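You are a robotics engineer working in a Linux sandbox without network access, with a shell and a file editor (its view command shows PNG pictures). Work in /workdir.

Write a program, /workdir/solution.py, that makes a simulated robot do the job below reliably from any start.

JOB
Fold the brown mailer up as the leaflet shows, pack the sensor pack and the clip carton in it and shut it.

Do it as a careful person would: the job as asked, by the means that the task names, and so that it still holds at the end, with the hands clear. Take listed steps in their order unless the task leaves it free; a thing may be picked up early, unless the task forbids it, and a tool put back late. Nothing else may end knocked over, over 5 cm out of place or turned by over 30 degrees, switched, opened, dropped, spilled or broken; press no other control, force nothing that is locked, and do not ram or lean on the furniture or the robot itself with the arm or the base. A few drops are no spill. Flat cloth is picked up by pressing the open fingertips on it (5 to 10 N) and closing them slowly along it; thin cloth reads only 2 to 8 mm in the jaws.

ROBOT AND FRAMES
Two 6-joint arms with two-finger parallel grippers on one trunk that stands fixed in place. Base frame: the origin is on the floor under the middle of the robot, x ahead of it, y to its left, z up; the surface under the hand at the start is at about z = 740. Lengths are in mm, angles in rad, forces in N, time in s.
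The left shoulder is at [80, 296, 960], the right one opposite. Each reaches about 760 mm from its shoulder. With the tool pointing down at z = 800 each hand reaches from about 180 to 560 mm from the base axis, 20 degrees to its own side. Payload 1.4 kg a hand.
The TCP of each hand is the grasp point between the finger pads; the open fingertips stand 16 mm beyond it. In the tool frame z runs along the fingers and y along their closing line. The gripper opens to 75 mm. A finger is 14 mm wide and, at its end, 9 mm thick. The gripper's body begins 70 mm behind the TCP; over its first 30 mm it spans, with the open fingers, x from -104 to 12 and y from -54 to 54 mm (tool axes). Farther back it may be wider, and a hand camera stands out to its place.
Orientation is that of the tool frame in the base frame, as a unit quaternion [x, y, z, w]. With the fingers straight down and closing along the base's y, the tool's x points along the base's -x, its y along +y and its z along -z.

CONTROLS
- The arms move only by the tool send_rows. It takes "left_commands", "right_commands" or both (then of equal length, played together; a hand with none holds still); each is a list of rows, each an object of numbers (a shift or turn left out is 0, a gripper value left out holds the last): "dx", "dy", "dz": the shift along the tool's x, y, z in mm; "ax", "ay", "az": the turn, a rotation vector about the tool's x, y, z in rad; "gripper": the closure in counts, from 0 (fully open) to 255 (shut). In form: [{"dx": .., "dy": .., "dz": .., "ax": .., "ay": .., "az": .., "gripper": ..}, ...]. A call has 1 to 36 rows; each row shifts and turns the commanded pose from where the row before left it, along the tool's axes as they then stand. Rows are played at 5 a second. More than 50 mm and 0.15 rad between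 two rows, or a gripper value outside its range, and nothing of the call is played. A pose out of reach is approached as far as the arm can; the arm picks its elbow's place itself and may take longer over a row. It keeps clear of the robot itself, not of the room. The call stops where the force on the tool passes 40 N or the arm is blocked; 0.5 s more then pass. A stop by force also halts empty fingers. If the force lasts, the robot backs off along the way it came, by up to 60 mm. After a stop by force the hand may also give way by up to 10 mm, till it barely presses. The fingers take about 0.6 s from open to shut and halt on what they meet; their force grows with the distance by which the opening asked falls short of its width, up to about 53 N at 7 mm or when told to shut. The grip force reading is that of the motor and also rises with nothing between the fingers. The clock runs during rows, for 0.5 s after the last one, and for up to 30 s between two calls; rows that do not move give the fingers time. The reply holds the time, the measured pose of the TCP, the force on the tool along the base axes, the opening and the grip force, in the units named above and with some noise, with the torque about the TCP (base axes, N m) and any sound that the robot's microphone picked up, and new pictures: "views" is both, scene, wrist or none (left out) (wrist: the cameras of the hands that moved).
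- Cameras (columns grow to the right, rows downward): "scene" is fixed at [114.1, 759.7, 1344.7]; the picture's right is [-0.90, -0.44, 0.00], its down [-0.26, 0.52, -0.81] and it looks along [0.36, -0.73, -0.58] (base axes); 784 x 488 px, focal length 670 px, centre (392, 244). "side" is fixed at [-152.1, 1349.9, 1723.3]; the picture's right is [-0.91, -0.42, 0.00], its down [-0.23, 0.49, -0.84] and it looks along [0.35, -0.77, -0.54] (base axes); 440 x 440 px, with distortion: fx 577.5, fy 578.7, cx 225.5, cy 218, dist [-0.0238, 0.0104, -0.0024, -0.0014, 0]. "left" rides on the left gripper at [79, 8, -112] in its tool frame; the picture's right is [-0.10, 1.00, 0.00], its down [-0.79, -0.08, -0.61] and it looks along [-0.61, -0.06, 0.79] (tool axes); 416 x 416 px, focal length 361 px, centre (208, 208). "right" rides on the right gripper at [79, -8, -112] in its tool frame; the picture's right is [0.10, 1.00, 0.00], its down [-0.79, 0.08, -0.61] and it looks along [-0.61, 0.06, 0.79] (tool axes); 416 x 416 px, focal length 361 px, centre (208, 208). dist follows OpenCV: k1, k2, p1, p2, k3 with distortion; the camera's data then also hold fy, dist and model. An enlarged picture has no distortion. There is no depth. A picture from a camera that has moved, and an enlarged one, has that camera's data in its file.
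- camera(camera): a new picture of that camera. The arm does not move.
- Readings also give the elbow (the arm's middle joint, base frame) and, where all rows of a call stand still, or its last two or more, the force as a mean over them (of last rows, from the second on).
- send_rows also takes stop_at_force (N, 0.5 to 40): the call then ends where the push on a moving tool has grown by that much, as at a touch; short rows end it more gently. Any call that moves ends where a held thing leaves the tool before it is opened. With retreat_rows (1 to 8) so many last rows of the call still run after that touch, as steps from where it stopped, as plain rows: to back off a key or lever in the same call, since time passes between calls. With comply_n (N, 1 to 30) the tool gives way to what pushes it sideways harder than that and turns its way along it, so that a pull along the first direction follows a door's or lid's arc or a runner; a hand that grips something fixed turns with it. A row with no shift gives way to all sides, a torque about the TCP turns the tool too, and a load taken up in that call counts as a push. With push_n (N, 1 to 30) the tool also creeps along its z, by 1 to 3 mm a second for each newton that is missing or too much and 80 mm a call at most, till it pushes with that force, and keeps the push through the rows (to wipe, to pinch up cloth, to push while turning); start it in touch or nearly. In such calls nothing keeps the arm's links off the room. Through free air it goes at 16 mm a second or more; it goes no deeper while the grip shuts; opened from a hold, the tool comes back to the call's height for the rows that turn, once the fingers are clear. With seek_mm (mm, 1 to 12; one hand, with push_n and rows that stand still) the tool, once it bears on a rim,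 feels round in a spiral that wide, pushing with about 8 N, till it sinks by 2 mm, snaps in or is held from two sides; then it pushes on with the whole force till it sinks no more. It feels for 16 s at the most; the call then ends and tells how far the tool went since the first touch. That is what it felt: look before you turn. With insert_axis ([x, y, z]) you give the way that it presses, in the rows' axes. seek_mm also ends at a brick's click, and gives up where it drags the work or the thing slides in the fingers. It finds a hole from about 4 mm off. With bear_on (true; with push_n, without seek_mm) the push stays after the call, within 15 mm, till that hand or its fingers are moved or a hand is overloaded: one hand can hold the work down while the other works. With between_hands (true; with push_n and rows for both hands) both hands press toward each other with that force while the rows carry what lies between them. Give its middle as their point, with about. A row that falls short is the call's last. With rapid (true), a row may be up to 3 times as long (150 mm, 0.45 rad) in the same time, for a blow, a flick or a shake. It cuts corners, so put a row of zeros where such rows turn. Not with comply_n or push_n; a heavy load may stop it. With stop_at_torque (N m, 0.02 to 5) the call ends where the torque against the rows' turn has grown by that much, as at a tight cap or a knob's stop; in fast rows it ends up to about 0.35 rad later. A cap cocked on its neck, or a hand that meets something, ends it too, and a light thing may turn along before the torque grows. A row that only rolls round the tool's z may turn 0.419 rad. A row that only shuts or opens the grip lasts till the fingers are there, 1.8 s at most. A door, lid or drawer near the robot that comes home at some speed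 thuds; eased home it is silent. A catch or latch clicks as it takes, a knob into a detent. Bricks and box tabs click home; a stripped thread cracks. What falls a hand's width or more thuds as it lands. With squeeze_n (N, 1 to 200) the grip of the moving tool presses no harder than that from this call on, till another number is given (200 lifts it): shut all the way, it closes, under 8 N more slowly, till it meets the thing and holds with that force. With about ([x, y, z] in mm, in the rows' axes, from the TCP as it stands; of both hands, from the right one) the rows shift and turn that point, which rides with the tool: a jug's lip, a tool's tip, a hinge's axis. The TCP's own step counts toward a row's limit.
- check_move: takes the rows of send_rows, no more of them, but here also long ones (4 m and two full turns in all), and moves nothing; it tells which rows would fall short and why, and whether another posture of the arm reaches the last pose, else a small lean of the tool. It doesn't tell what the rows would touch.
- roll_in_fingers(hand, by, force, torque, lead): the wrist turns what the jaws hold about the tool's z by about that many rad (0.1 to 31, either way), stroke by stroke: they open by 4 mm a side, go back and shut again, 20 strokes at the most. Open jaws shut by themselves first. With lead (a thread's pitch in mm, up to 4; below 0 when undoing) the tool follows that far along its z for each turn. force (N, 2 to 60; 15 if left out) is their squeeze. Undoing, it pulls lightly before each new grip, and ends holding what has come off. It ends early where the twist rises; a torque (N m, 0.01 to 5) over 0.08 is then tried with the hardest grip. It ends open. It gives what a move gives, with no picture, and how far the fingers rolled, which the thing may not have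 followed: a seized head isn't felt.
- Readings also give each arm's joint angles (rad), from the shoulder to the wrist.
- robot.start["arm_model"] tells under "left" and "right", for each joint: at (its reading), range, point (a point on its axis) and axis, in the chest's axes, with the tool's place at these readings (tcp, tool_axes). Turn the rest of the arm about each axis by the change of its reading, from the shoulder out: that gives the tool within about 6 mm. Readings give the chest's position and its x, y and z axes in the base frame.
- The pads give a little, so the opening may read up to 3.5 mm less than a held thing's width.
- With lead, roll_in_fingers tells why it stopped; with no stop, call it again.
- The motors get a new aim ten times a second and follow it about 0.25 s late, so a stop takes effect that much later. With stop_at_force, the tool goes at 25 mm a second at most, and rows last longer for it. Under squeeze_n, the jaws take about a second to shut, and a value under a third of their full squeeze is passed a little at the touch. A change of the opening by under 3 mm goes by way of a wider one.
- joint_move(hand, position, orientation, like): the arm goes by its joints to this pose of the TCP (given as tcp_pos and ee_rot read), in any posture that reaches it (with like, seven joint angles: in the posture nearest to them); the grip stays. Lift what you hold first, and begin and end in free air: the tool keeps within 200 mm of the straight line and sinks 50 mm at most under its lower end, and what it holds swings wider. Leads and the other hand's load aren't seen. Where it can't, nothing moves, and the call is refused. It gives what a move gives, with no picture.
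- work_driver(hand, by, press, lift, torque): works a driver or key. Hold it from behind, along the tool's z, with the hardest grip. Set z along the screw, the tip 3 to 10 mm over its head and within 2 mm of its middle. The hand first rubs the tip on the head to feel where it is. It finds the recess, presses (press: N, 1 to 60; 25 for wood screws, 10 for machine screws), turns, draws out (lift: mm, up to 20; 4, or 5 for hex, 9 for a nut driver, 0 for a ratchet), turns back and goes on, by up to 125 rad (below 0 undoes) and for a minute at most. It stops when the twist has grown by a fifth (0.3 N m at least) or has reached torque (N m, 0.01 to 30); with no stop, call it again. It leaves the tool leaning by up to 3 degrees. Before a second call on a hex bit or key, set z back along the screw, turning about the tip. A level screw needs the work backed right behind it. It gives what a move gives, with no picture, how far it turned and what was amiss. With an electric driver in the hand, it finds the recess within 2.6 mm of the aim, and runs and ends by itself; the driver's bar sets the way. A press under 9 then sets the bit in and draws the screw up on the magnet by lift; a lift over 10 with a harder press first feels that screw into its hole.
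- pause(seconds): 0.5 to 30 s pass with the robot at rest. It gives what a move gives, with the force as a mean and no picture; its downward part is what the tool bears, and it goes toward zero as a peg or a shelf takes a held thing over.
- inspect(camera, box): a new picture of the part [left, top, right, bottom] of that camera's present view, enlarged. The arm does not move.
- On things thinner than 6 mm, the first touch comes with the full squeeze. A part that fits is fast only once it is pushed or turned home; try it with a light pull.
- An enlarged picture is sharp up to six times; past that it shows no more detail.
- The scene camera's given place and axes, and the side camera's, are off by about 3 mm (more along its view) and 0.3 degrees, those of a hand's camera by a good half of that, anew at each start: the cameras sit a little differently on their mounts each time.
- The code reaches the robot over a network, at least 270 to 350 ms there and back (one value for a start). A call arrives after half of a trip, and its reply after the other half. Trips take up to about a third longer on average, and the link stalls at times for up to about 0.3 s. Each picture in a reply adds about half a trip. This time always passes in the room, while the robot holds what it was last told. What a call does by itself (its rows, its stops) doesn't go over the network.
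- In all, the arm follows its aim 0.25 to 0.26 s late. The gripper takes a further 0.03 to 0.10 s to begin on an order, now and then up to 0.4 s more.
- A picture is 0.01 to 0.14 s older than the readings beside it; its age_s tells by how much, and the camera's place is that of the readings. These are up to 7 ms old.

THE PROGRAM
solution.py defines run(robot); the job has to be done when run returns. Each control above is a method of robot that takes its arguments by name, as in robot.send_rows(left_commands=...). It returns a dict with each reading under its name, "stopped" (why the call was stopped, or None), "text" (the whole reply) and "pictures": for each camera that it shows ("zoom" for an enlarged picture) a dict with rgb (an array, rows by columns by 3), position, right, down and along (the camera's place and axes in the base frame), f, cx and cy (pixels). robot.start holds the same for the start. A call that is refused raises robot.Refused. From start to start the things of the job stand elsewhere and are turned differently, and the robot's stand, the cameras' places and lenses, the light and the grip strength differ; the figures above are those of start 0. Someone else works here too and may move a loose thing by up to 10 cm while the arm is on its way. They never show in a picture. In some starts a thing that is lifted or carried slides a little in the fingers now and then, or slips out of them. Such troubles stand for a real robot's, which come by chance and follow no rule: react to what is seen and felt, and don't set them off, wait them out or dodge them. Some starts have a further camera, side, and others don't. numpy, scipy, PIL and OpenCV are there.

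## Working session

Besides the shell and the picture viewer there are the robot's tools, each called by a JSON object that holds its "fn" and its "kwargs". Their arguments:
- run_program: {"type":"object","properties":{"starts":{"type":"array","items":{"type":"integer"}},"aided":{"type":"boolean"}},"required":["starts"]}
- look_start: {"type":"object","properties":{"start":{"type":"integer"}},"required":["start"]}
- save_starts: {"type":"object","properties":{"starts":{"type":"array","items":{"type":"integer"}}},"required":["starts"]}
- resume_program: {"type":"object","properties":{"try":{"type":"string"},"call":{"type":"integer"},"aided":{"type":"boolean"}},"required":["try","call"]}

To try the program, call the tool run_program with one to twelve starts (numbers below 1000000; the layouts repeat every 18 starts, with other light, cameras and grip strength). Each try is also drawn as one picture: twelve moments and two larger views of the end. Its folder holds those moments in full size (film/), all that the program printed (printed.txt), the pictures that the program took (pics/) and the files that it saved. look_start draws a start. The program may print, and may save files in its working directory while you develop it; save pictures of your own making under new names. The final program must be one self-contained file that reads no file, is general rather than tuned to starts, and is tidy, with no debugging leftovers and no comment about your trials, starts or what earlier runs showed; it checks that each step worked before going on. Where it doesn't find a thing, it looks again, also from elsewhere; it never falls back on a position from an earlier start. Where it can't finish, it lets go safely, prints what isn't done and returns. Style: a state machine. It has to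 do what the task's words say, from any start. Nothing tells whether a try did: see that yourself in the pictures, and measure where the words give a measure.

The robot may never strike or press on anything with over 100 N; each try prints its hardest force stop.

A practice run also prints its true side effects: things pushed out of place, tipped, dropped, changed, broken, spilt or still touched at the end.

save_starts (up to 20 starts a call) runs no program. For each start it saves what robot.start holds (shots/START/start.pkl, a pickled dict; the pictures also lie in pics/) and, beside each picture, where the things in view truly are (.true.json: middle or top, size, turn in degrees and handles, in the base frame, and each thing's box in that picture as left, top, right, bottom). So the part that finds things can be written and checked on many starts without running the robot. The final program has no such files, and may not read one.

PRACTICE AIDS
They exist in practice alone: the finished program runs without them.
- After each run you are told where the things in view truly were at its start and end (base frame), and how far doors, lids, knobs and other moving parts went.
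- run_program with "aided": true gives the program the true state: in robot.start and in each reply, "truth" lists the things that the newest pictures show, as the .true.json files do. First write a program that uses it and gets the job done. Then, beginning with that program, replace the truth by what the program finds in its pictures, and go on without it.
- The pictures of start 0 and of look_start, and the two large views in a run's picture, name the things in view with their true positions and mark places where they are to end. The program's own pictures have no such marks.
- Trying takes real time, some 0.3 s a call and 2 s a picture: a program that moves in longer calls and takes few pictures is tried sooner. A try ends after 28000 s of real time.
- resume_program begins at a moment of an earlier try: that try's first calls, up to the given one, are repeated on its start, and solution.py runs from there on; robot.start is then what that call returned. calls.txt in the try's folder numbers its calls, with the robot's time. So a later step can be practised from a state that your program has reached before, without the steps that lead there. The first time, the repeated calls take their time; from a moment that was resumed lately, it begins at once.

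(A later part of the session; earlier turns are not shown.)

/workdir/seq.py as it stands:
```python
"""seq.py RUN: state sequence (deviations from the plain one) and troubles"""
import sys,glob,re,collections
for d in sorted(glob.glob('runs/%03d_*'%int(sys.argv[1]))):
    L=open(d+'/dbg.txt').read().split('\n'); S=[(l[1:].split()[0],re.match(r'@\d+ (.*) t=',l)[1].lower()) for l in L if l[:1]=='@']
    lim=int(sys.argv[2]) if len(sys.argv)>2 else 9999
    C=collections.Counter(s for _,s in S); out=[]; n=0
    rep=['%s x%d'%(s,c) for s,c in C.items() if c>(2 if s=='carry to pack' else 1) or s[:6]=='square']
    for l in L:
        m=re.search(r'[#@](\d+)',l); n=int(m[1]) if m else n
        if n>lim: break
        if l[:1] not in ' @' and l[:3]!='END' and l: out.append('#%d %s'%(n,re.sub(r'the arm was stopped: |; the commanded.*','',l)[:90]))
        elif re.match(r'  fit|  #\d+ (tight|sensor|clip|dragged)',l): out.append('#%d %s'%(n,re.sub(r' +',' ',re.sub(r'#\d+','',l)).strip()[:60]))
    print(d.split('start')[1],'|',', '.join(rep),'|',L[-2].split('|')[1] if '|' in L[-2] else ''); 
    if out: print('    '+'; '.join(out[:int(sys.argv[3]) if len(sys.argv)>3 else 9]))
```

{"fn": "run_program", "kwargs": {"starts": [74,79,81,84,86,88,89,91], "aided": true}}

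```text
start 74: the program ran to its end; ended at 2319 s after 861 calls; force stops 0; side effects: none; picture: runs/069_start74/film.png
truly, at the start (base frame, mm): brown mailer middle [440.0, 150.0, 741.0], turned -114.0 degrees; sensor pack middle [463.0, 444.0, 748.0], turned 76.0 degrees; brown mailer inside top [444.0, 148.0, 742.0], turned -114.0 degrees; clip carton middle [571.0, -158.0, 748.0], turned -128.0 degrees; brown mailer left front ear middle [409.0, 280.0, 741.0], turned to -0.0 degrees (shut 90.0, open 0.0); brown mailer left inner wall middle [511.0, 312.0, 741.0], turned to 0.0 degrees (shut 90.0, open 0.0); brown mailer front wall middle [365.0, 183.0, 741.0], turned to 0.0 degrees (shut 90.0, open 0.0); brown mailer left wall top middle [498.0, 284.0, 741.0], turned to 0.0 degrees (shut 90.0, open 0.0); brown mailer left outer wall middle [486.0, 255.0, 741.0], turned to -0.0 degrees (shut 90.0, open 0.0)
truly, at the end (base frame, mm): brown mailer right wall top middle [384.0, -83.0, 799.0], turned to 89.8 degrees (shut 90.0, open 0.0); brown mailer left wall top middle [397.0, 84.0, 799.0], turned to 88.4 degrees (shut 90.0, open 0.0); brown mailer right outer wall middle [384.0, -86.0, 770.0], turned to 89.5 degrees (shut 90.0, open 0.0); brown mailer right inner wall middle [384.0, -80.0, 771.0], turned to 89.5 degrees (shut 90.0, open 0.0); brown mailer left outer wall middle [397.0, 86.0, 770.0], turned to 89.5 degrees (shut 90.0, open 0.0); brown mailer left inner wall middle [397.0, 81.0, 771.0], turned to 90.9 degrees (shut 90.0, open 0.0); brown mailer lid middle [391.0, 0.0, 797.0], turned to 91.1 degrees (shut 90.0, open 0.0); brown mailer front wall middle [337.0, 5.0, 770.0], turned to 89.4 degrees (shut 90.0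, open 0.0); brown mailer tuck flap middle [339.0, 4.0, 769.0], turned to 88.5 degrees (shut 90.0, open 0.0); brown mailer back wall middle [443.0, -4.0, 770.0], turned to 91.0 degrees (shut 90.0, open 0.0)
truly, parts that move: brown mailer left front ear turns from 90 (shut) to 0 (open) degrees: -0 at the start, -9.8 to 168.6 on the way, 89.4 at the end; brown mailer left inner wall turns from 90 (shut) to 0 (open) degrees: 0 at the start, 0 to 107.1 on the way, 90.9 at the end; brown mailer front wall turns from 90 (shut) to 0 (open) degrees: 0 at the start, -33.9 to 145.8 on the way, 89.4 at the end; brown mailer left wall top turns from 90 (shut) to 0 (open) degrees: 0 at the start, 0 to 102.5 on the way, 88.4 at the end; brown mailer left outer wall turns from 90 (shut) to 0 (open) degrees: -0 at the start, -2.6 to 90.4 on the way, 89.5 at the end; brown mailer right front ear turns from 90 (shut) to 0 (open) degrees: -0 at the start, -9.8 to 163.6 on the way, 89.5 at the end; brown mailer left back ear turns from 90 (shut) to 0 (open) degrees: 0 at the start, -36.4 to 155.6 on the way, 89.4 at the end; brown mailer back wall turns from 90 (shut) to 0 (open) degrees: -0 at the start, -0.1 to 152.1 on the way, 91 at the end
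END #861 t=2318 cpu=73 real=4046..5725 | 387,-4,-95 f=89 b=91 lid=91 tuck=88 wR=89 wL=89

start 79: the program ran to its end; ended at 2406 s after 870 calls; force stops 0; side effects: none; picture: runs/069_start79/film.png
truly, at the start (base frame, mm): brown mailer middle [340.0, 151.0, 741.0], turned -169.0 degrees; sensor pack middle [365.0, 351.0, 748.0], turned -118.0 degrees; brown mailer inside top [341.0, 147.0, 742.0], turned -169.0 degrees; clip carton middle [319.0, -220.0, 748.0], turned -115.0 degrees; brown mailer right lid wing middle [275.0, -30.0, 741.0], turned to 0.0 degrees (shut 90.0, open 0.0); brown mailer front wall middle [324.0, 232.0, 741.0], turned to 0.0 degrees (shut 90.0, open 0.0); brown mailer right front ear middle [220.0, 210.0, 741.0], turned to -0.0 degrees (shut 90.0, open 0.0); brown mailer right back ear middle [251.0, 51.0, 741.0], turned to 0.0 degrees (shut 90.0, open 0.0); brown mailer lid middle [372.0, -9.0, 741.0], turned to -0.0 degrees (shut 90.0, open 0.0); brown mailer tuck flap middle [387.0, -86.0, 741.0], turned to -0.0 degrees (shut 90.0, open 0.0); brown mailer back wall middle [356.0, 70.0, 741.0], turned to -0.0 degrees (shut 90.0, open 0.0); brown mailer left front ear middle [429.0, 251.0, 741.0], turned to -0.0 degrees (shut 90.0, open 0.0); brown mailer right outer wall middle [227.0, 129.0, 741.0], turned to -0.0 degrees (shut 90.0, open 0.0); brown mailer right wall top middle [197.0, 123.0, 741.0], turned to -0.0 degrees (shut 90.0, open 0.0); brown mailer right inner wall middle [166.0, 117.0, 741.0], turned to -0.0 degrees (shut 90.0, open 0.0); brown mailer left lid wing middle [469.0, 8.0, 741.0], turned to 0.0 degrees (shut 90.0, open 0.0)
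truly, at the end (base frame, mm): brown mailer right wall top middle [389.0, -95.0, 799.0], turned to 90.2 degrees (shut 90.0, open 0.0); brown mailer right outer wall middle [389.0, -97.0, 770.0], turned to 89.5 degrees (shut 90.0, open 0.0); brown mailer right inner wall middle [389.0, -92.0, 771.0], turned to 89.1 degrees (shut 90.0, open 0.0); brown mailer left wall top middle [390.0, 73.0, 799.0], turned to 88.1 degrees (shut 90.0, open 0.0); brown mailer left outer wall middle [390.0, 75.0, 770.0], turned to 89.5 degrees (shut 90.0, open 0.0); brown mailer left inner wall middle [390.0, 70.0, 771.0], turned to 91.2 degrees (shut 90.0, open 0.0); brown mailer lid middle [391.0, -11.0, 797.0], turned to 92.6 degrees (shut 90.0, open 0.0); brown mailer front wall middle [336.0, -10.0, 770.0], turned to 89.7 degrees (shut 90.0, open 0.0); brown mailer tuck flap middle [338.0, -10.0, 769.0], turned to 86.9 degrees (shut 90.0, open 0.0); brown mailer back wall middle [443.0, -11.0, 770.0], turned to 89.6 degrees (shut 90.0, open 0.0)
truly, parts that move: brown mailer right lid wing turns from 90 (shut) to 0 (open) degrees: 0 at the start, -8.7 to 123.8 on the way, 89 at the end; brown mailer front wall turns from 90 (shut) to 0 (open) degrees: 0 at the start, -35 to 145.3 on the way, 89.7 at the end; brown mailer right front ear turns from 90 (shut) to 0 (open) degrees: -0 at the start, -8.8 to 158.9 on the way, 89.4 at the end; brown mailer right back ear turns from 90 (shut) to 0 (open) degrees: 0 at the start, -37.3 to 159.1 on the way, 89.4 at the end; brown mailer lid turns from 90 (shut) to 0 (open) degrees: -0 at the start, -80.5 to 97.8 on the way, 92.6 at the end; brown mailer tuck flap turns from 90 (shut) to 0 (open) degrees: -0 at the start, -3.2 to 112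 on the way, 86.9 at the end; brown mailer back wall turns from 90 (shut) to 0 (open) degrees: -0 at the start, -0 to 152.3 on the way, 89.6 at the end; brown mailer left front ear turns from 90 (shut) to 0 (open) degrees: -0 at the start, -8.8 to 161.9 on the way, 89.5 at the end
END #870 t=2404 cpu=67 real=4017..5800 | 389,-12,-91 f=90 b=90 lid=93 tuck=87 wR=89 wL=89

start 81: the program ran to its end; ended at 2296 s after 838 calls; force stops 0; side effects: none; picture: runs/069_start81/film.png
truly, at the start (base frame, mm): brown mailer middle [396.0, -50.0, 741.0], turned -159.0 degrees; sensor pack middle [300.0, 172.0, 748.0], turned -24.0 degrees; brown mailer inside top [397.0, -54.0, 742.0], turned -159.0 degrees; clip carton middle [319.0, -425.0, 748.0], turned -141.0 degrees; brown mailer right lid wing middle [364.0, -240.0, 741.0], turned to 0.0 degrees (shut 90.0, open 0.0); brown mailer right front ear middle [266.0, -14.0, 741.0], turned to -0.0 degrees (shut 90.0, open 0.0); brown mailer front wall middle [365.0, 26.0, 741.0], turned to 0.0 degrees (shut 90.0, open 0.0); brown mailer right back ear middle [326.0, -165.0, 741.0], turned to 0.0 degrees (shut 90.0, open 0.0); brown mailer right outer wall middle [288.0, -93.0, 741.0], turned to -0.0 degrees (shut 90.0, open 0.0); brown mailer right wall top middle [259.0, -104.0, 741.0], turned to 0.0 degrees (shut 90.0, open 0.0); brown mailer lid middle [455.0, -203.0, 741.0], turned to -0.0 degrees (shut 90.0, open 0.0); brown mailer tuck flap middle [484.0, -276.0, 741.0], turned to -0.0 degrees (shut 90.0, open 0.0); brown mailer right inner wall middle [231.0, -115.0, 741.0], turned to 0.0 degrees (shut 90.0, open 0.0); brown mailer back wall middle [426.0, -127.0, 741.0], turned to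 -0.0 degrees (shut 90.0, open 0.0); brown mailer left front ear middle [465.0, 64.0, 741.0], turned to -0.0 degrees (shut 90.0, open 0.0); brown mailer left lid wing middle [548.0, -168.0, 741.0], turned to 0.0 degrees (shut 90.0, open 0.0)
truly, at the end (base frame, mm): brown mailer right wall top middle [388.0, -92.0, 799.0], turned to 87.9 degrees (shut 90.0, open 0.0); brown mailer left wall top middle [387.0, 75.0, 799.0], turned to 87.8 degrees (shut 90.0, open 0.0); brown mailer right outer wall middle [388.0, -94.0, 770.0], turned to 89.5 degrees (shut 90.0, open 0.0); brown mailer right inner wall middle [388.0, -89.0, 771.0], turned to 91.3 degrees (shut 90.0, open 0.0); brown mailer left outer wall middle [387.0, 78.0, 770.0], turned to 89.5 degrees (shut 90.0, open 0.0); brown mailer left inner wall middle [387.0, 72.0, 771.0], turned to 91.5 degrees (shut 90.0, open 0.0); brown mailer left lid wing middle [388.0, 70.0, 775.0], turned to 89.0 degrees (shut 90.0, open 0.0); brown mailer lid middle [389.0, -8.0, 797.0], turned to 92.9 degrees (shut 90.0, open 0.0); brown mailer front wall middle [335.0, -9.0, 770.0], turned to 91.3 degrees (shut 90.0, open 0.0); brown mailer tuck flap middle [337.0, -9.0, 769.0], turned to 86.5 degrees (shut 90.0, open 0.0); brown mailer back wall middle [441.0, -8.0, 770.0], turned to 89.2 degrees (shut 90.0, open 0.0)
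truly, parts that move: brown mailer right lid wing turns from 90 (shut) to 0 (open) degrees: 0 at the start, -1.4 to 122.5 on the way, 89 at the end; brown mailer right front ear turns from 90 (shut) to 0 (open) degrees: -0 at the start, -10.4 to 154.9 on the way, 89.5 at the end; brown mailer front wall turns from 90 (shut) to 0 (open) degrees: 0 at the start, -38.1 to 146.1 on the way, 91.3 at the end; brown mailer right back ear turns from 90 (shut) to 0 (open) degrees: 0 at the start, -19.9 to 157.3 on the way, 89.4 at the end; brown mailer right outer wall turns from 90 (shut) to 0 (open) degrees: -0 at the start, -3.3 to 90.5 on the way, 89.5 at the end; brown mailer right wall top turns from 90 (shut) to 0 (open) degrees: 0 at the start, -0.1 to 102.6 on the way, 87.9 at the end; brown mailer lid turns from 90 (shut) to 0 (open) degrees: -0 at the start, -80.7 to 98.2 on the way, 92.9 at the end; brown mailer tuck flap turns from 90 (shut) to 0 (open) degrees: -0 at the start, -6.1 to 111.5 on the way, 86.5 at the end
END #838 t=2295 cpu=68 real=4049..5717 | 388,-8,-89 f=91 b=89 lid=93 tuck=86 wR=89 wL=89

start 84: the program ran to its end; ended at 2420 s after 872 calls; force stops 0; side effects: none; picture: runs/069_start84/film.png
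truly, at the start (base frame, mm): brown mailer middle [343.0, 117.0, 741.0], turned -140.0 degrees; sensor pack middle [293.0, 345.0, 748.0], turned 77.0 degrees; brown mailer inside top [346.0, 114.0, 742.0], turned -140.0 degrees; clip carton middle [546.0, -271.0, 748.0], turned -59.0 degrees; brown mailer left front ear middle [374.0, 247.0, 741.0], turned to -0.0 degrees (shut 90.0, open 0.0); brown mailer front wall middle [291.0, 180.0, 741.0], turned to 0.0 degrees (shut 90.0, open 0.0); brown mailer left outer wall middle [432.0, 190.0, 741.0], turned to -0.0 degrees (shut 90.0, open 0.0); brown mailer left wall top middle [456.0, 210.0, 741.0], turned to 0.0 degrees (shut 90.0, open 0.0); brown mailer left inner wall middle [480.0, 230.0, 741.0], turned to 0.0 degrees (shut 90.0, open 0.0); brown mailer left back ear middle [477.0, 123.0, 741.0], turned to 0.0 degrees (shut 90.0, open 0.0); brown mailer right front ear middle [209.0, 111.0, 741.0], turned to -0.0 degrees (shut 90.0, open 0.0); brown mailer back wall middle [396.0, 53.0, 741.0], turned to -0.0 degrees (shut 90.0, open 0.0); brown mailer right outer wall middle [255.0, 43.0, 741.0], turned to -0.0 degrees (shut 90.0, open 0.0); brown mailer right wall top middle [231.0, 24.0, 741.0], turned to -0.0 degrees (shut 90.0, open 0.0); brown mailer right back ear middle [312.0, -14.0, 741.0], turned to 0.0 degrees (shut 90.0, open 0.0); brown mailer left lid wing middle [525.0, 53.0, 741.0], turned to 0.0 degrees (shut 90.0, open 0.0)
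truly, at the end (base frame, mm): brown mailer middle [389.0, 1.0, 741.0], turned -91.0 degrees; brown mailer right wall top middle [388.0, -82.0, 799.0], turned to 87.9 degrees (shut 90.0, open 0.0); brown mailer left wall top middle [389.0, 85.0, 799.0], turned to 90.2 degrees (shut 90.0, open 0.0); brown mailer right outer wall middle [388.0, -85.0, 770.0], turned to 89.5 degrees (shut 90.0, open 0.0); brown mailer left outer wall middle [389.0, 88.0, 770.0], turned to 89.5 degrees (shut 90.0, open 0.0); brown mailer right inner wall middle [388.0, -79.0, 771.0], turned to 91.4 degrees (shut 90.0, open 0.0); brown mailer left lid wing middle [389.0, 79.0, 775.0], turned to 89.0 degrees (shut 90.0, open 0.0); brown mailer left inner wall middle [389.0, 82.0, 771.0], turned to 89.0 degrees (shut 90.0, open 0.0); brown mailer lid middle [388.0, 1.0, 797.0], turned to 90.9 degrees (shut 90.0, open 0.0); brown mailer front wall middle [334.0, 2.0, 770.0], turned to 87.5 degrees (shut 90.0, open 0.0); brown mailer tuck flap middle [337.0, 2.0, 769.0], turned to 88.6 degrees (shut 90.0, open 0.0); brown mailer back wall middle [441.0, 1.0, 770.0], turned to 91.3 degrees (shut 90.0, open 0.0)
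truly, parts that move: brown mailer left front ear turns from 90 (shut) to 0 (open) degrees: -0 at the start, -11.6 to 168.6 on the way, 89.5 at the end; brown mailer front wall turns from 90 (shut) to 0 (open) degrees: 0 at the start, -35.6 to 146.7 on the way, 87.5 at the end; brown mailer left outer wall turns from 90 (shut) to 0 (open) degrees: -0 at the start, -2.1 to 90.5 on the way, 89.5 at the end; brown mailer left wall top turns from 90 (shut) to 0 (open) degrees: 0 at the start, 0 to 103 on the way, 90.2 at the end; brown mailer left inner wall turns from 90 (shut) to 0 (open) degrees: 0 at the start, 0 to 106.9 on the way, 89 at the end; brown mailer left back ear turns from 90 (shut) to 0 (open) degrees: 0 at the start, -39.6 to 155.9 on the way, 89.5 at the end; brown mailer right front ear turns from 90 (shut) to 0 (open) degrees: -0 at the start, -11.6 to 172 on the way, 89.5 at the end; brown mailer back wall turns from 90 (shut) to 0 (open) degrees: -0 at the start, -0 to 152.8 on the way, 91.3 at the end
END #872 t=2419 cpu=70 real=4019..5805 | 389,1,-91 f=88 b=91 lid=91 tuck=89 wR=89 wL=89

start 86: the program ran to its end; ended at 2518 s after 919 calls; force stops 0; side effects: none; picture: runs/069_start86/film.png
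truly, at the start (base frame, mm): brown mailer middle [503.0, 77.0, 741.0], turned -158.0 degrees; sensor pack middle [426.0, 360.0, 748.0], turned -101.0 degrees; brown mailer inside top [504.0, 73.0, 742.0], turned -158.0 degrees; clip carton middle [430.0, -294.0, 748.0], turned 168.0 degrees; brown mailer right inner wall middle [339.0, 10.0, 741.0], turned to 0.0 degrees (shut 90.0, open 0.0); brown mailer right wall top middle [367.0, 22.0, 741.0], turned to 0.0 degrees (shut 90.0, open 0.0); brown mailer right back ear middle [434.0, -38.0, 741.0], turned to 0.0 degrees (shut 90.0, open 0.0); brown mailer right outer wall middle [396.0, 34.0, 741.0], turned to -0.0 degrees (shut 90.0, open 0.0); brown mailer right lid wing middle [473.0, -114.0, 741.0], turned to 0.0 degrees (shut 90.0, open 0.0); brown mailer right front ear middle [374.0, 112.0, 741.0], turned to -0.0 degrees (shut 90.0, open 0.0); brown mailer back wall middle [534.0, 0.0, 741.0], turned to -0.0 degrees (shut 90.0, open 0.0); brown mailer lid middle [564.0, -76.0, 741.0], turned to -0.0 degrees (shut 90.0, open 0.0); brown mailer front wall middle [472.0, 153.0, 741.0], turned to 0.0 degrees (shut 90.0, open 0.0); brown mailer tuck flap middle [593.0, -148.0, 741.0], turned to -0.0 degrees (shut 90.0, open 0.0); brown mailer left front ear middle [572.0, 191.0, 741.0], turned to -0.0 degrees (shut 90.0, open 0.0); brown mailer left back ear middle [632.0, 41.0, 741.0], turned to 0.0 degrees (shut 90.0, open 0.0)
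truly, at the end (base frame, mm): brown mailer middle [393.0, -7.0, 741.0], turned -92.0 degrees; brown mailer right wall top middle [390.0, -91.0, 799.0], turned to 87.8 degrees (shut 90.0, open 0.0); brown mailer right outer wall middle [389.0, -93.0, 770.0], turned to 89.5 degrees (shut 90.0, open 0.0); brown mailer left wall top middle [396.0, 77.0, 799.0], turned to 88.8 degrees (shut 90.0, open 0.0); brown mailer right inner wall middle [390.0, -88.0, 771.0], turned to 91.4 degrees (shut 90.0, open 0.0); brown mailer left outer wall middle [396.0, 79.0, 770.0], turned to 89.5 degrees (shut 90.0, open 0.0); brown mailer left inner wall middle [396.0, 74.0, 771.0], turned to 90.5 degrees (shut 90.0, open 0.0); brown mailer lid middle [394.0, -7.0, 797.0], turned to 91.9 degrees (shut 90.0, open 0.0); brown mailer front wall middle [339.0, -5.0, 770.0], turned to 90.3 degrees (shut 90.0, open 0.0); brown mailer tuck flap middle [341.0, -5.0, 769.0], turned to 87.6 degrees (shut 90.0, open 0.0); brown mailer back wall middle [446.0, -9.0, 770.0], turned to 90.2 degrees (shut 90.0, open 0.0)
truly, parts that move: brown mailer right inner wall turns from 90 (shut) to 0 (open) degrees: 0 at the start, 0 to 108.6 on the way, 91.4 at the end; brown mailer right wall top turns from 90 (shut) to 0 (open) degrees: 0 at the start, 0 to 102.6 on the way, 87.8 at the end; brown mailer right back ear turns from 90 (shut) to 0 (open) degrees: 0 at the start, -36.1 to 157.5 on the way, 89.4 at the end; brown mailer right outer wall turns from 90 (shut) to 0 (open) degrees: -0 at the start, -3.1 to 90.6 on the way, 89.5 at the end; brown mailer right lid wing turns from 90 (shut) to 0 (open) degrees: 0 at the start, -1.4 to 122.4 on the way, 89 at the end; brown mailer right front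 ear turns from 90 (shut) to 0 (open) degrees: -0 at the start, -13.1 to 167.9 on the way, 89.5 at the end; brown mailer back wall turns from 90 (shut) to 0 (open) degrees: -0 at the start, -0 to 152 on the way, 90.2 at the end; brown mailer lid turns from 90 (shut) to 0 (open) degrees: -0 at the start, -81.5 to 98.1 on the way, 91.9 at the end
END #919 t=2517 cpu=72 real=4020..5880 | 394,-9,-92 f=90 b=90 lid=92 tuck=88 wR=89 wL=89

start 88: the program ran to its end; ended at 2504 s after 919 calls; force stops 0; side effects: none; picture: runs/069_start88/film.png
truly, at the start (base frame, mm): brown mailer middle [325.0, 67.0, 741.0], turned -59.0 degrees; sensor pack middle [532.0, 208.0, 750.0], turned -51.0 degrees; brown mailer inside top [328.0, 69.0, 742.0], turned -59.0 degrees; clip carton middle [479.0, -207.0, 748.0], turned -144.0 degrees; brown mailer left inner wall middle [232.0, 219.0, 741.0], turned to 0.0 degrees (shut 90.0, open 0.0); brown mailer left wall top middle [248.0, 192.0, 741.0], turned to 0.0 degrees (shut 90.0, open 0.0); brown mailer left back ear middle [338.0, 201.0, 741.0], turned to 0.0 degrees (shut 90.0, open 0.0); brown mailer left lid wing middle [414.0, 238.0, 741.0], turned to 0.0 degrees (shut 90.0, open 0.0); brown mailer left outer wall middle [265.0, 165.0, 741.0], turned to 0.0 degrees (shut 90.0, open 0.0); brown mailer left front ear middle [200.0, 116.0, 741.0], turned to -0.0 degrees (shut 90.0, open 0.0)
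truly, at the end (base frame, mm): brown mailer right wall top middle [379.0, -92.0, 799.0], turned to 88.0 degrees (shut 90.0, open 0.0); brown mailer right outer wall middle [379.0, -94.0, 770.0], turned to 89.5 degrees (shut 90.0, open 0.0); brown mailer left wall top middle [386.0, 76.0, 799.0], turned to 88.4 degrees (shut 90.0, open 0.0); brown mailer right inner wall middle [379.0, -89.0, 771.0], turned to 91.3 degrees (shut 90.0, open 0.0); brown mailer left outer wall middle [386.0, 78.0, 770.0], turned to 89.5 degrees (shut 90.0, open 0.0); brown mailer left inner wall middle [386.0, 73.0, 771.0], turned to 90.9 degrees (shut 90.0, open 0.0); brown mailer lid middle [384.0, -8.0, 797.0], turned to 92.0 degrees (shut 90.0, open 0.0); brown mailer front wall middle [329.0, -6.0, 770.0], turned to 90.3 degrees (shut 90.0, open 0.0); brown mailer tuck flap middle [331.0, -6.0, 769.0], turned to 87.5 degrees (shut 90.0, open 0.0); brown mailer back wall middle [436.0, -10.0, 770.0], turned to 90.2 degrees (shut 90.0, open 0.0)
truly, parts that move: brown mailer left inner wall turns from 90 (shut) to 0 (open) degrees: 0 at the start, 0 to 105.8 on the way, 90.9 at the end; brown mailer left wall top turns from 90 (shut) to 0 (open) degrees: 0 at the start, -0.1 to 100.4 on the way, 88.4 at the end; brown mailer left back ear turns from 90 (shut) to 0 (open) degrees: 0 at the start, -37.3 to 155.9 on the way, 89.4 at the end; brown mailer left lid wing turns from 90 (shut) to 0 (open) degrees: 0 at the start, -1.9 to 120.5 on the way, 89 at the end; brown mailer left outer wall turns from 90 (shut) to 0 (open) degrees: 0 at the start, -2.9 to 90.2 on the way, 89.5 at the end; brown mailer left front ear turns from 90 (shut) to 0 (open) degrees: -0 at the start, -11.5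 to 166.9 on the way, 89.4 at the end; brown mailer lid turns from 90 (shut) to 0 (open) degrees: -0 at the start, -80.2 to 98.1 on the way, 92 at the end; brown mailer back wall turns from 90 (shut) to 0 (open) degrees: -0 at the start, -0 to 152.3 on the way, 90.2 at the end
END #919 t=2503 cpu=75 real=4050..5858 | 384,-8,-92 f=90 b=90 lid=92 tuck=88 wR=89 wL=89

start 89: the program ran to its end; ended at 2314 s after 847 calls; force stops 0; side effects: none; picture: runs/069_start89/film.png
truly, at the start (base frame, mm): brown mailer middle [387.0, 68.0, 741.0], turned -149.0 degrees; sensor pack middle [382.0, 270.0, 748.0], turned -12.0 degrees; brown mailer inside top [389.0, 65.0, 742.0], turned -149.0 degrees; clip carton middle [284.0, -146.0, 748.0], turned -23.0 degrees; brown mailer right back ear middle [338.0, -56.0, 741.0], turned to 0.0 degrees (shut 90.0, open 0.0); brown mailer left front ear middle [436.0, 193.0, 741.0], turned to -0.0 degrees (shut 90.0, open 0.0); brown mailer right lid wing middle [389.0, -124.0, 741.0], turned to 0.0 degrees (shut 90.0, open 0.0); brown mailer right wall top middle [262.0, -8.0, 741.0], turned to 0.0 degrees (shut 90.0, open 0.0); brown mailer right outer wall middle [289.0, 8.0, 741.0], turned to -0.0 degrees (shut 90.0, open 0.0); brown mailer front wall middle [344.0, 138.0, 741.0], turned to 0.0 degrees (shut 90.0, open 0.0); brown mailer right inner wall middle [236.0, -24.0, 741.0], turned to 0.0 degrees (shut 90.0, open 0.0); brown mailer back wall middle [430.0, -2.0, 741.0], turned to -0.0 degrees (shut 90.0, open 0.0); brown mailer lid middle [472.0, -72.0, 741.0], turned to -0.0 degrees (shut 90.0, open 0.0); brown mailer left outer wall middle [485.0, 128.0, 741.0], turned to -0.0 degrees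 (shut 90.0, open 0.0); brown mailer left wall top middle [512.0, 145.0, 741.0], turned to 0.0 degrees (shut 90.0, open 0.0); brown mailer left inner wall middle [538.0, 161.0, 741.0], turned to 0.0 degrees (shut 90.0, open 0.0)
truly, at the end (base frame, mm): brown mailer middle [396.0, -2.0, 741.0], turned -91.0 degrees; brown mailer right wall top middle [395.0, -86.0, 799.0], turned to 88.4 degrees (shut 90.0, open 0.0); brown mailer left wall top middle [397.0, 81.0, 799.0], turned to 91.6 degrees (shut 90.0, open 0.0); brown mailer right outer wall middle [395.0, -89.0, 770.0], turned to 89.5 degrees (shut 90.0, open 0.0); brown mailer right lid wing middle [395.0, -80.0, 775.0], turned to 89.0 degrees (shut 90.0, open 0.0); brown mailer right inner wall middle [395.0, -83.0, 771.0], turned to 90.9 degrees (shut 90.0, open 0.0); brown mailer left outer wall middle [397.0, 84.0, 770.0], turned to 89.5 degrees (shut 90.0, open 0.0); brown mailer left lid wing middle [396.0, 75.0, 775.0], turned to 89.0 degrees (shut 90.0, open 0.0); brown mailer left inner wall middle [397.0, 78.0, 770.0], turned to 87.7 degrees (shut 90.0, open 0.0); brown mailer lid middle [396.0, -2.0, 797.0], turned to 90.9 degrees (shut 90.0, open 0.0); brown mailer front wall middle [341.0, -2.0, 770.0], turned to 87.1 degrees (shut 90.0, open 0.0); brown mailer tuck flap middle [344.0, -2.0, 769.0], turned to 88.6 degrees (shut 90.0, open 0.0); brown mailer back wall middle [449.0, -3.0, 770.0], turned to 91.3 degrees (shut 90.0, open 0.0)
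truly, parts that move: brown mailer right back ear turns from 90 (shut) to 0 (open) degrees: 0 at the start, -44.4 to 161 on the way, 89.5 at the end; brown mailer left front ear turns from 90 (shut) to 0 (open) degrees: -0 at the start, -8.6 to 164.5 on the way, 89.5 at the end; brown mailer right lid wing turns from 90 (shut) to 0 (open) degrees: 0 at the start, -1.5 to 121.7 on the way, 89 at the end; brown mailer right wall top turns from 90 (shut) to 0 (open) degrees: 0 at the start, 0 to 102.8 on the way, 88.4 at the end; brown mailer right outer wall turns from 90 (shut) to 0 (open) degrees: -0 at the start, -3.3 to 90.6 on the way, 89.5 at the end; brown mailer front wall turns from 90 (shut) to 0 (open) degrees: 0 at the start, -33.6 to 145.2 on the way, 87.1 at the end; brown mailer right inner wall turns from 90 (shut) to 0 (open) degrees: 0 at the start, 0 to 107.1 on the way, 90.9 at the end; brown mailer back wall turns from 90 (shut) to 0 (open) degrees: -0 at the start, -0 to 153.9 on the way, 91.3 at the end
END #847 t=2313 cpu=67 real=4022..5762 | 393,-5,-91 f=87 b=91 lid=91 tuck=89 wR=89 wL=89

start 91: the program ran to its end; ended at 2529 s after 937 calls; force stops 1, the hardest at 40 N; side effects: none; picture: runs/069_start91/film.png
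truly, at the start (base frame, mm): brown mailer middle [537.0, -11.0, 741.0], turned 106.0 degrees; sensor pack middle [510.0, 335.0, 748.0], turned 54.0 degrees; brown mailer inside top [533.0, -12.0, 742.0], turned 106.0 degrees; clip carton middle [343.0, -330.0, 748.0], turned 5.0 degrees; brown mailer tuck flap middle [304.0, -78.0, 741.0], turned to -0.0 degrees (shut 90.0, open 0.0); brown mailer lid middle [380.0, -56.0, 741.0], turned to -0.0 degrees (shut 90.0, open 0.0); brown mailer left lid wing middle [406.0, -152.0, 741.0], turned to 0.0 degrees (shut 90.0, open 0.0); brown mailer right lid wing middle [351.0, 39.0, 741.0], turned to 0.0 degrees (shut 90.0, open 0.0); brown mailer right back ear middle [430.0, 69.0, 741.0], turned to 0.0 degrees (shut 90.0, open 0.0); brown mailer back wall middle [458.0, -34.0, 741.0], turned to -0.0 degrees (shut 90.0, open 0.0); brown mailer left back ear middle [489.0, -136.0, 741.0], turned to 0.0 degrees (shut 90.0, open 0.0); brown mailer right inner wall middle [488.0, 159.0, 741.0], turned to 0.0 degrees (shut 90.0, open 0.0); brown mailer right wall top middle [496.0, 130.0, 741.0], turned to 0.0 degrees (shut 90.0, open 0.0); brown mailer right outer wall middle [505.0, 100.0, 741.0], turned to -0.0 degrees (shut 90.0, open 0.0); brown mailer left outer wall middle [569.0, -121.0, 741.0], turned to -0.0 degrees (shut 90.0, open 0.0); brown mailer left wall top middle [578.0, -151.0, 741.0], turned to 0.0 degrees (shut 90.0, open 0.0)
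truly, at the end (base frame, mm): brown mailer left wall top middle [389.0, 88.0, 799.0], turned to 89.6 degrees (shut 90.0, open 0.0); brown mailer right wall top middle [395.0, -79.0, 799.0], turned to 88.9 degrees (shut 90.0, open 0.0); brown mailer left front ear middle [358.0, 87.0, 769.0], turned to 89.5 degrees (shut 90.0, open 0.0); brown mailer left outer wall middle [389.0, 90.0, 770.0], turned to 89.5 degrees (shut 90.0, open 0.0); brown mailer right outer wall middle [395.0, -82.0, 770.0], turned to 89.5 degrees (shut 90.0, open 0.0); brown mailer left inner wall middle [389.0, 85.0, 771.0], turned to 89.7 degrees (shut 90.0, open 0.0); brown mailer left lid wing middle [391.0, 82.0, 775.0], turned to 89.0 degrees (shut 90.0, open 0.0); brown mailer right inner wall middle [395.0, -76.0, 771.0], turned to 90.3 degrees (shut 90.0, open 0.0); brown mailer right lid wing middle [396.0, -73.0, 775.0], turned to 89.0 degrees (shut 90.0, open 0.0); brown mailer lid middle [394.0, 4.0, 797.0], turned to 92.6 degrees (shut 90.0, open 0.0); brown mailer front wall middle [337.0, 2.0, 770.0], turned to 87.2 degrees (shut 90.0, open 0.0); brown mailer tuck flap middle [341.0, 3.0, 769.0], turned to 86.7 degrees (shut 90.0, open 0.0); brown mailer back wall middle [446.0, 6.0, 770.0], turned to 89.6 degrees (shut 90.0, open 0.0)
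truly, parts that move: brown mailer tuck flap turns from 90 (shut) to 0 (open) degrees: -0 at the start, -6.1 to 117.6 on the way, 86.7 at the end; brown mailer lid turns from 90 (shut) to 0 (open) degrees: -0 at the start, -81.1 to 92.7 on the way, 92.6 at the end; brown mailer left lid wing turns from 90 (shut) to 0 (open) degrees: 0 at the start, -2.4 to 120.6 on the way, 89 at the end; brown mailer right lid wing turns from 90 (shut) to 0 (open) degrees: 0 at the start, -1.4 to 122.2 on the way, 89 at the end; brown mailer right back ear turns from 90 (shut) to 0 (open) degrees: 0 at the start, -39.2 to 162.1 on the way, 89.5 at the end; brown mailer back wall turns from 90 (shut) to 0 (open) degrees: -0 at the start, -0 to 152.7 on the way, 89.6 at the end; brown mailer left back ear turns from 90 (shut) to 0 (open) degrees: 0 at the start, -39.2 to 156.1 on the way, 89.5 at the end; brown mailer right inner wall turns from 90 (shut) to 0 (open) degrees: 0 at the start, 0 to 107.6 on the way, 90.3 at the end
END #937 t=2528 cpu=74 real=4050..5852 | 388,1,-88 f=87 b=90 lid=93 tuck=87 wR=89 wL=89
```

```bash
cd /workdir; export OMP_NUM_THREADS=1 OPENBLAS_NUM_THREADS=1; cat fin.py; python3 fin.py; python3 /tmp/unused.py; wc solution.py; grep -n "DBG\|say(\|mark(\|open(\|truth" solution.py | head; python3 -c "import ast;ast.parse(open('solution.py').read())"
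```

```text
"""Builds the final solution.py from src/ without the practice harness."""
import glob,re,os,subprocess
os.chdir('/workdir')
src=''.join(open(f).read() for f in sorted(glob.glob('src/[a-z]_*.py')))
lines=[l for l in src.split('\n') if not re.match(r'\s*(say|mark)\(',l) and '#DBG' not in l]
out='\n'.join(lines).rstrip('\n')+'\n'
out=re.sub(r'\n+(# -{20,})',r'\n\n\n\1',out)
compile(out,'solution.py','exec'); open('solution.py','w').write(out)
print(len(lines),'lines; longest',max(map(len,lines)))
2077 lines; longest 140
stored never loaded []
lines>150: 0 lines>140: 0
no docstring: ['__init__', 'contact', '__init__', 'next_for_walls', 'next_for_sides', 'next_to_shut']
  2078  13562 106761 solution.py
```

```bash
cd /workdir; python3 seq.py 69 | cut -c1-400 | head -60
```

```text
74 | look again x5, square walls r x1, square box x1 |  387,-4,-95 f=89 b=91 lid=91 tuck=88 wR=89 wL=89
    #154 fit q0.64 err [ 0.5 -0.3] 0.3; #185 fit q0.69 err [ 1.2 -0.2] -0.1; #236 fit q0.69 err [ 0.5 -0.3] -0.2; #268 fit q0.70 err [ 0.9 -0.8] -0.5; #505 fit q0.90 err [-0.6 -1.4] -0.3 iR+6; #536 fit q0.89 err [-0.3 -1.4] -0.3 feR-5; #572 fit q0.90 err [-0.6 -1.3] -0.4 feR-5 feL+5 beL+5 iL+6; #624 fit q0.90 err [-0.9 -1.2] -0.4 feR+5 beR+5 iR+7 iL+6; #774 fit q0.93 err [-0.5 -0.6] -0.3 feR+9 iR+
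79 | look again x5, square walls r x1, square box x1 |  389,-12,-91 f=90 b=90 lid=93 tuck=87 wR=89 wL=89
    #524 fit q0.86 err [ 0.1 -0.7] -0.2 feR-6; #582 fit q0.87 err [-0.1 -0.8] 0.4 feR-6 beL+5 iL+6; #701 fit q0.89 err [ 0. -0.3] 0.0 feR+8 beR+5 feL+5 beL+6 iL+7; #823 fit q0.91 err [ 0.5 -0.5] -0.4 feR-5 beR+6 iR+7 feL-6 beL-5 ; #852 fit q0.91 err [0.2 0. ] 0.5 wL-13
81 | look again x5, square walls r x1, square box x1 |  388,-8,-89 f=91 b=89 lid=93 tuck=86 wR=89 wL=89
    #483 fit q0.89 err [-1.2 -0.4] -0.4 iR+7; #514 fit q0.88 err [-1. -0.3] -0.4 feR-5; #550 fit q0.90 err [-1.2 -0.6] 0.2 feR-5 iR+7; #601 fit q0.90 err [-1. 0.1] 0.2 beR+5 iR+7 iL+7; #751 fit q0.94 err [-0.2 -0.2] -0.6 feR+6 beR+7 iR+8 feL-6 beL+6 
84 | pry front wall x2, look again x5, square walls r x1 |  389,1,-91 f=88 b=91 lid=91 tuck=89 wR=89 wL=89
    #520 fit q0.84 err [-0.8 -1.5] -0.6 feR+14; #573 fit q0.84 err [-0.4 -1.4] -0.5 feR-6; #609 fit q0.80 err [-0.4 -1.1] 0.3 feR-6 feL+5 beL+6 iL+6; #694 fit q0.83 err [-0.3 -1. ] 0.3 feR-5 iR+7 feL-5 iL+6; #832 fit q0.88 err [-1.1 -1.6] 0.4 oR+7 iR-100 wR-9 feL-5 iL+7; #856 fit q0.85 err [-0.8 -1.9] 0.4 wR-10
86 | park sensor pack x2, look again x6, square walls r x1, square box x1 |  394,-9,-92 f=90 b=90 lid=92 tuck=88 wR=89 wL=89
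    #76 park sensor pack: stopped in row 1 (left hand): the held thing left the tool; #542 fit q0.84 err [-1.4 -0.6] -0.3 feR+5; #573 fit q0.85 err [-1. -0.5] -0.3 beR+5; #609 fit q0.84 err [-0.9 -0.5] -0.2 beR+6 feL+9 beL+8 iL+6; #628 fit q0.83 err [-1.3 -0.5] -0.4 beR+5 iR+7 feL+6 beL+6 iL+6; #779 fit q0.83 err [-0.3 -0.7] -0.3 feR+7 feL+6 beL+6 iL+8; #879 fit q0.89 err [ 0. -1.3] -0.1 tuck-5
88 | look again x6, fold ears r x2, square walls r x1, square box x1 |  384,-8,-92 f=90 b=90 lid=92 tuck=88 wR=89 wL=89
    #542 fit q0.85 err [ 0.4 -0.7] -0.5 feR+13; #564 fit q0.87 err [ 0.2 -0.6] -0.5 iR+6; #595 fit q0.85 err [ 0.5 -0.6] -0.5 feR-6; #631 fit q0.86 err [ 0.6 -0.7] -0.2 feR-6 feL+6 beL+6; #716 fit q0.89 err [ 0.8 -0.7] -0.2 iR+7 feL+5 beL+5 iL+6; #854 fit q0.94 err [ 0.3 -1.1] -0.3 beR+15 iR+7 feL-6 beL-6 oL+7 ; #878 fit q0.93 err [ 0.5 -1.2] -0.3 wL+6; #901 fit q0.92 err [ 0.3 -0.9] -0.3 tuck-5 w
89 | look again x5, square walls r x1 |  393,-5,-91 f=87 b=91 lid=91 tuck=89 wR=89 wL=89
    #495 fit q0.83 err [ 0.5 -0.9] 0.3 iR+6; #517 fit q0.84 err [ 0.1 -0.9] 0.3 feR-5 iR+6; #548 fit q0.84 err [ 0.6 -0.9] 0.3 feR-5; #584 fit q0.84 err [ 0.6 -0.5] -0.5 feR-6 feL+5 beL+5; #669 fit q0.84 err [ 0.5 -0.6] -0.4 iR+7 iL+7; #807 fit q0.93 err [ 0.5 -0.7] 0.4 feL-5
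91 | pry front wall x3, look again x6, square walls r x1 |  388,1,-88 f=87 b=90 lid=93 tuck=87 wR=89 wL=89
    #134 dragged [158. -51.5 0.8] err[0.2 0.5 0.8] F[-2.1 -3.4 2.1] g; #585 fit q0.88 err [ 0.4 -0.3] -0.4 feR+6 beR+6 iR-26; #607 fit q0.89 err [ 0.3 -0.2] -0.3 feR-5 iR+6; #638 fit q0.89 err [ 0.5 -0.3] -0.3 feR-5 beR+7 iR-26; #674 fit q0.89 err [ 0.5 -0. ] 0.4 iR-26; #759 fit q0.91 err [ 0.5 -0.5] -0.0 feR+6 beR+6 iR+7 feL-6 beL+6 ; #897 fit q0.94 err [ 0.2 -0.1] 0.1 iR+7 beL+8 iL+7
```

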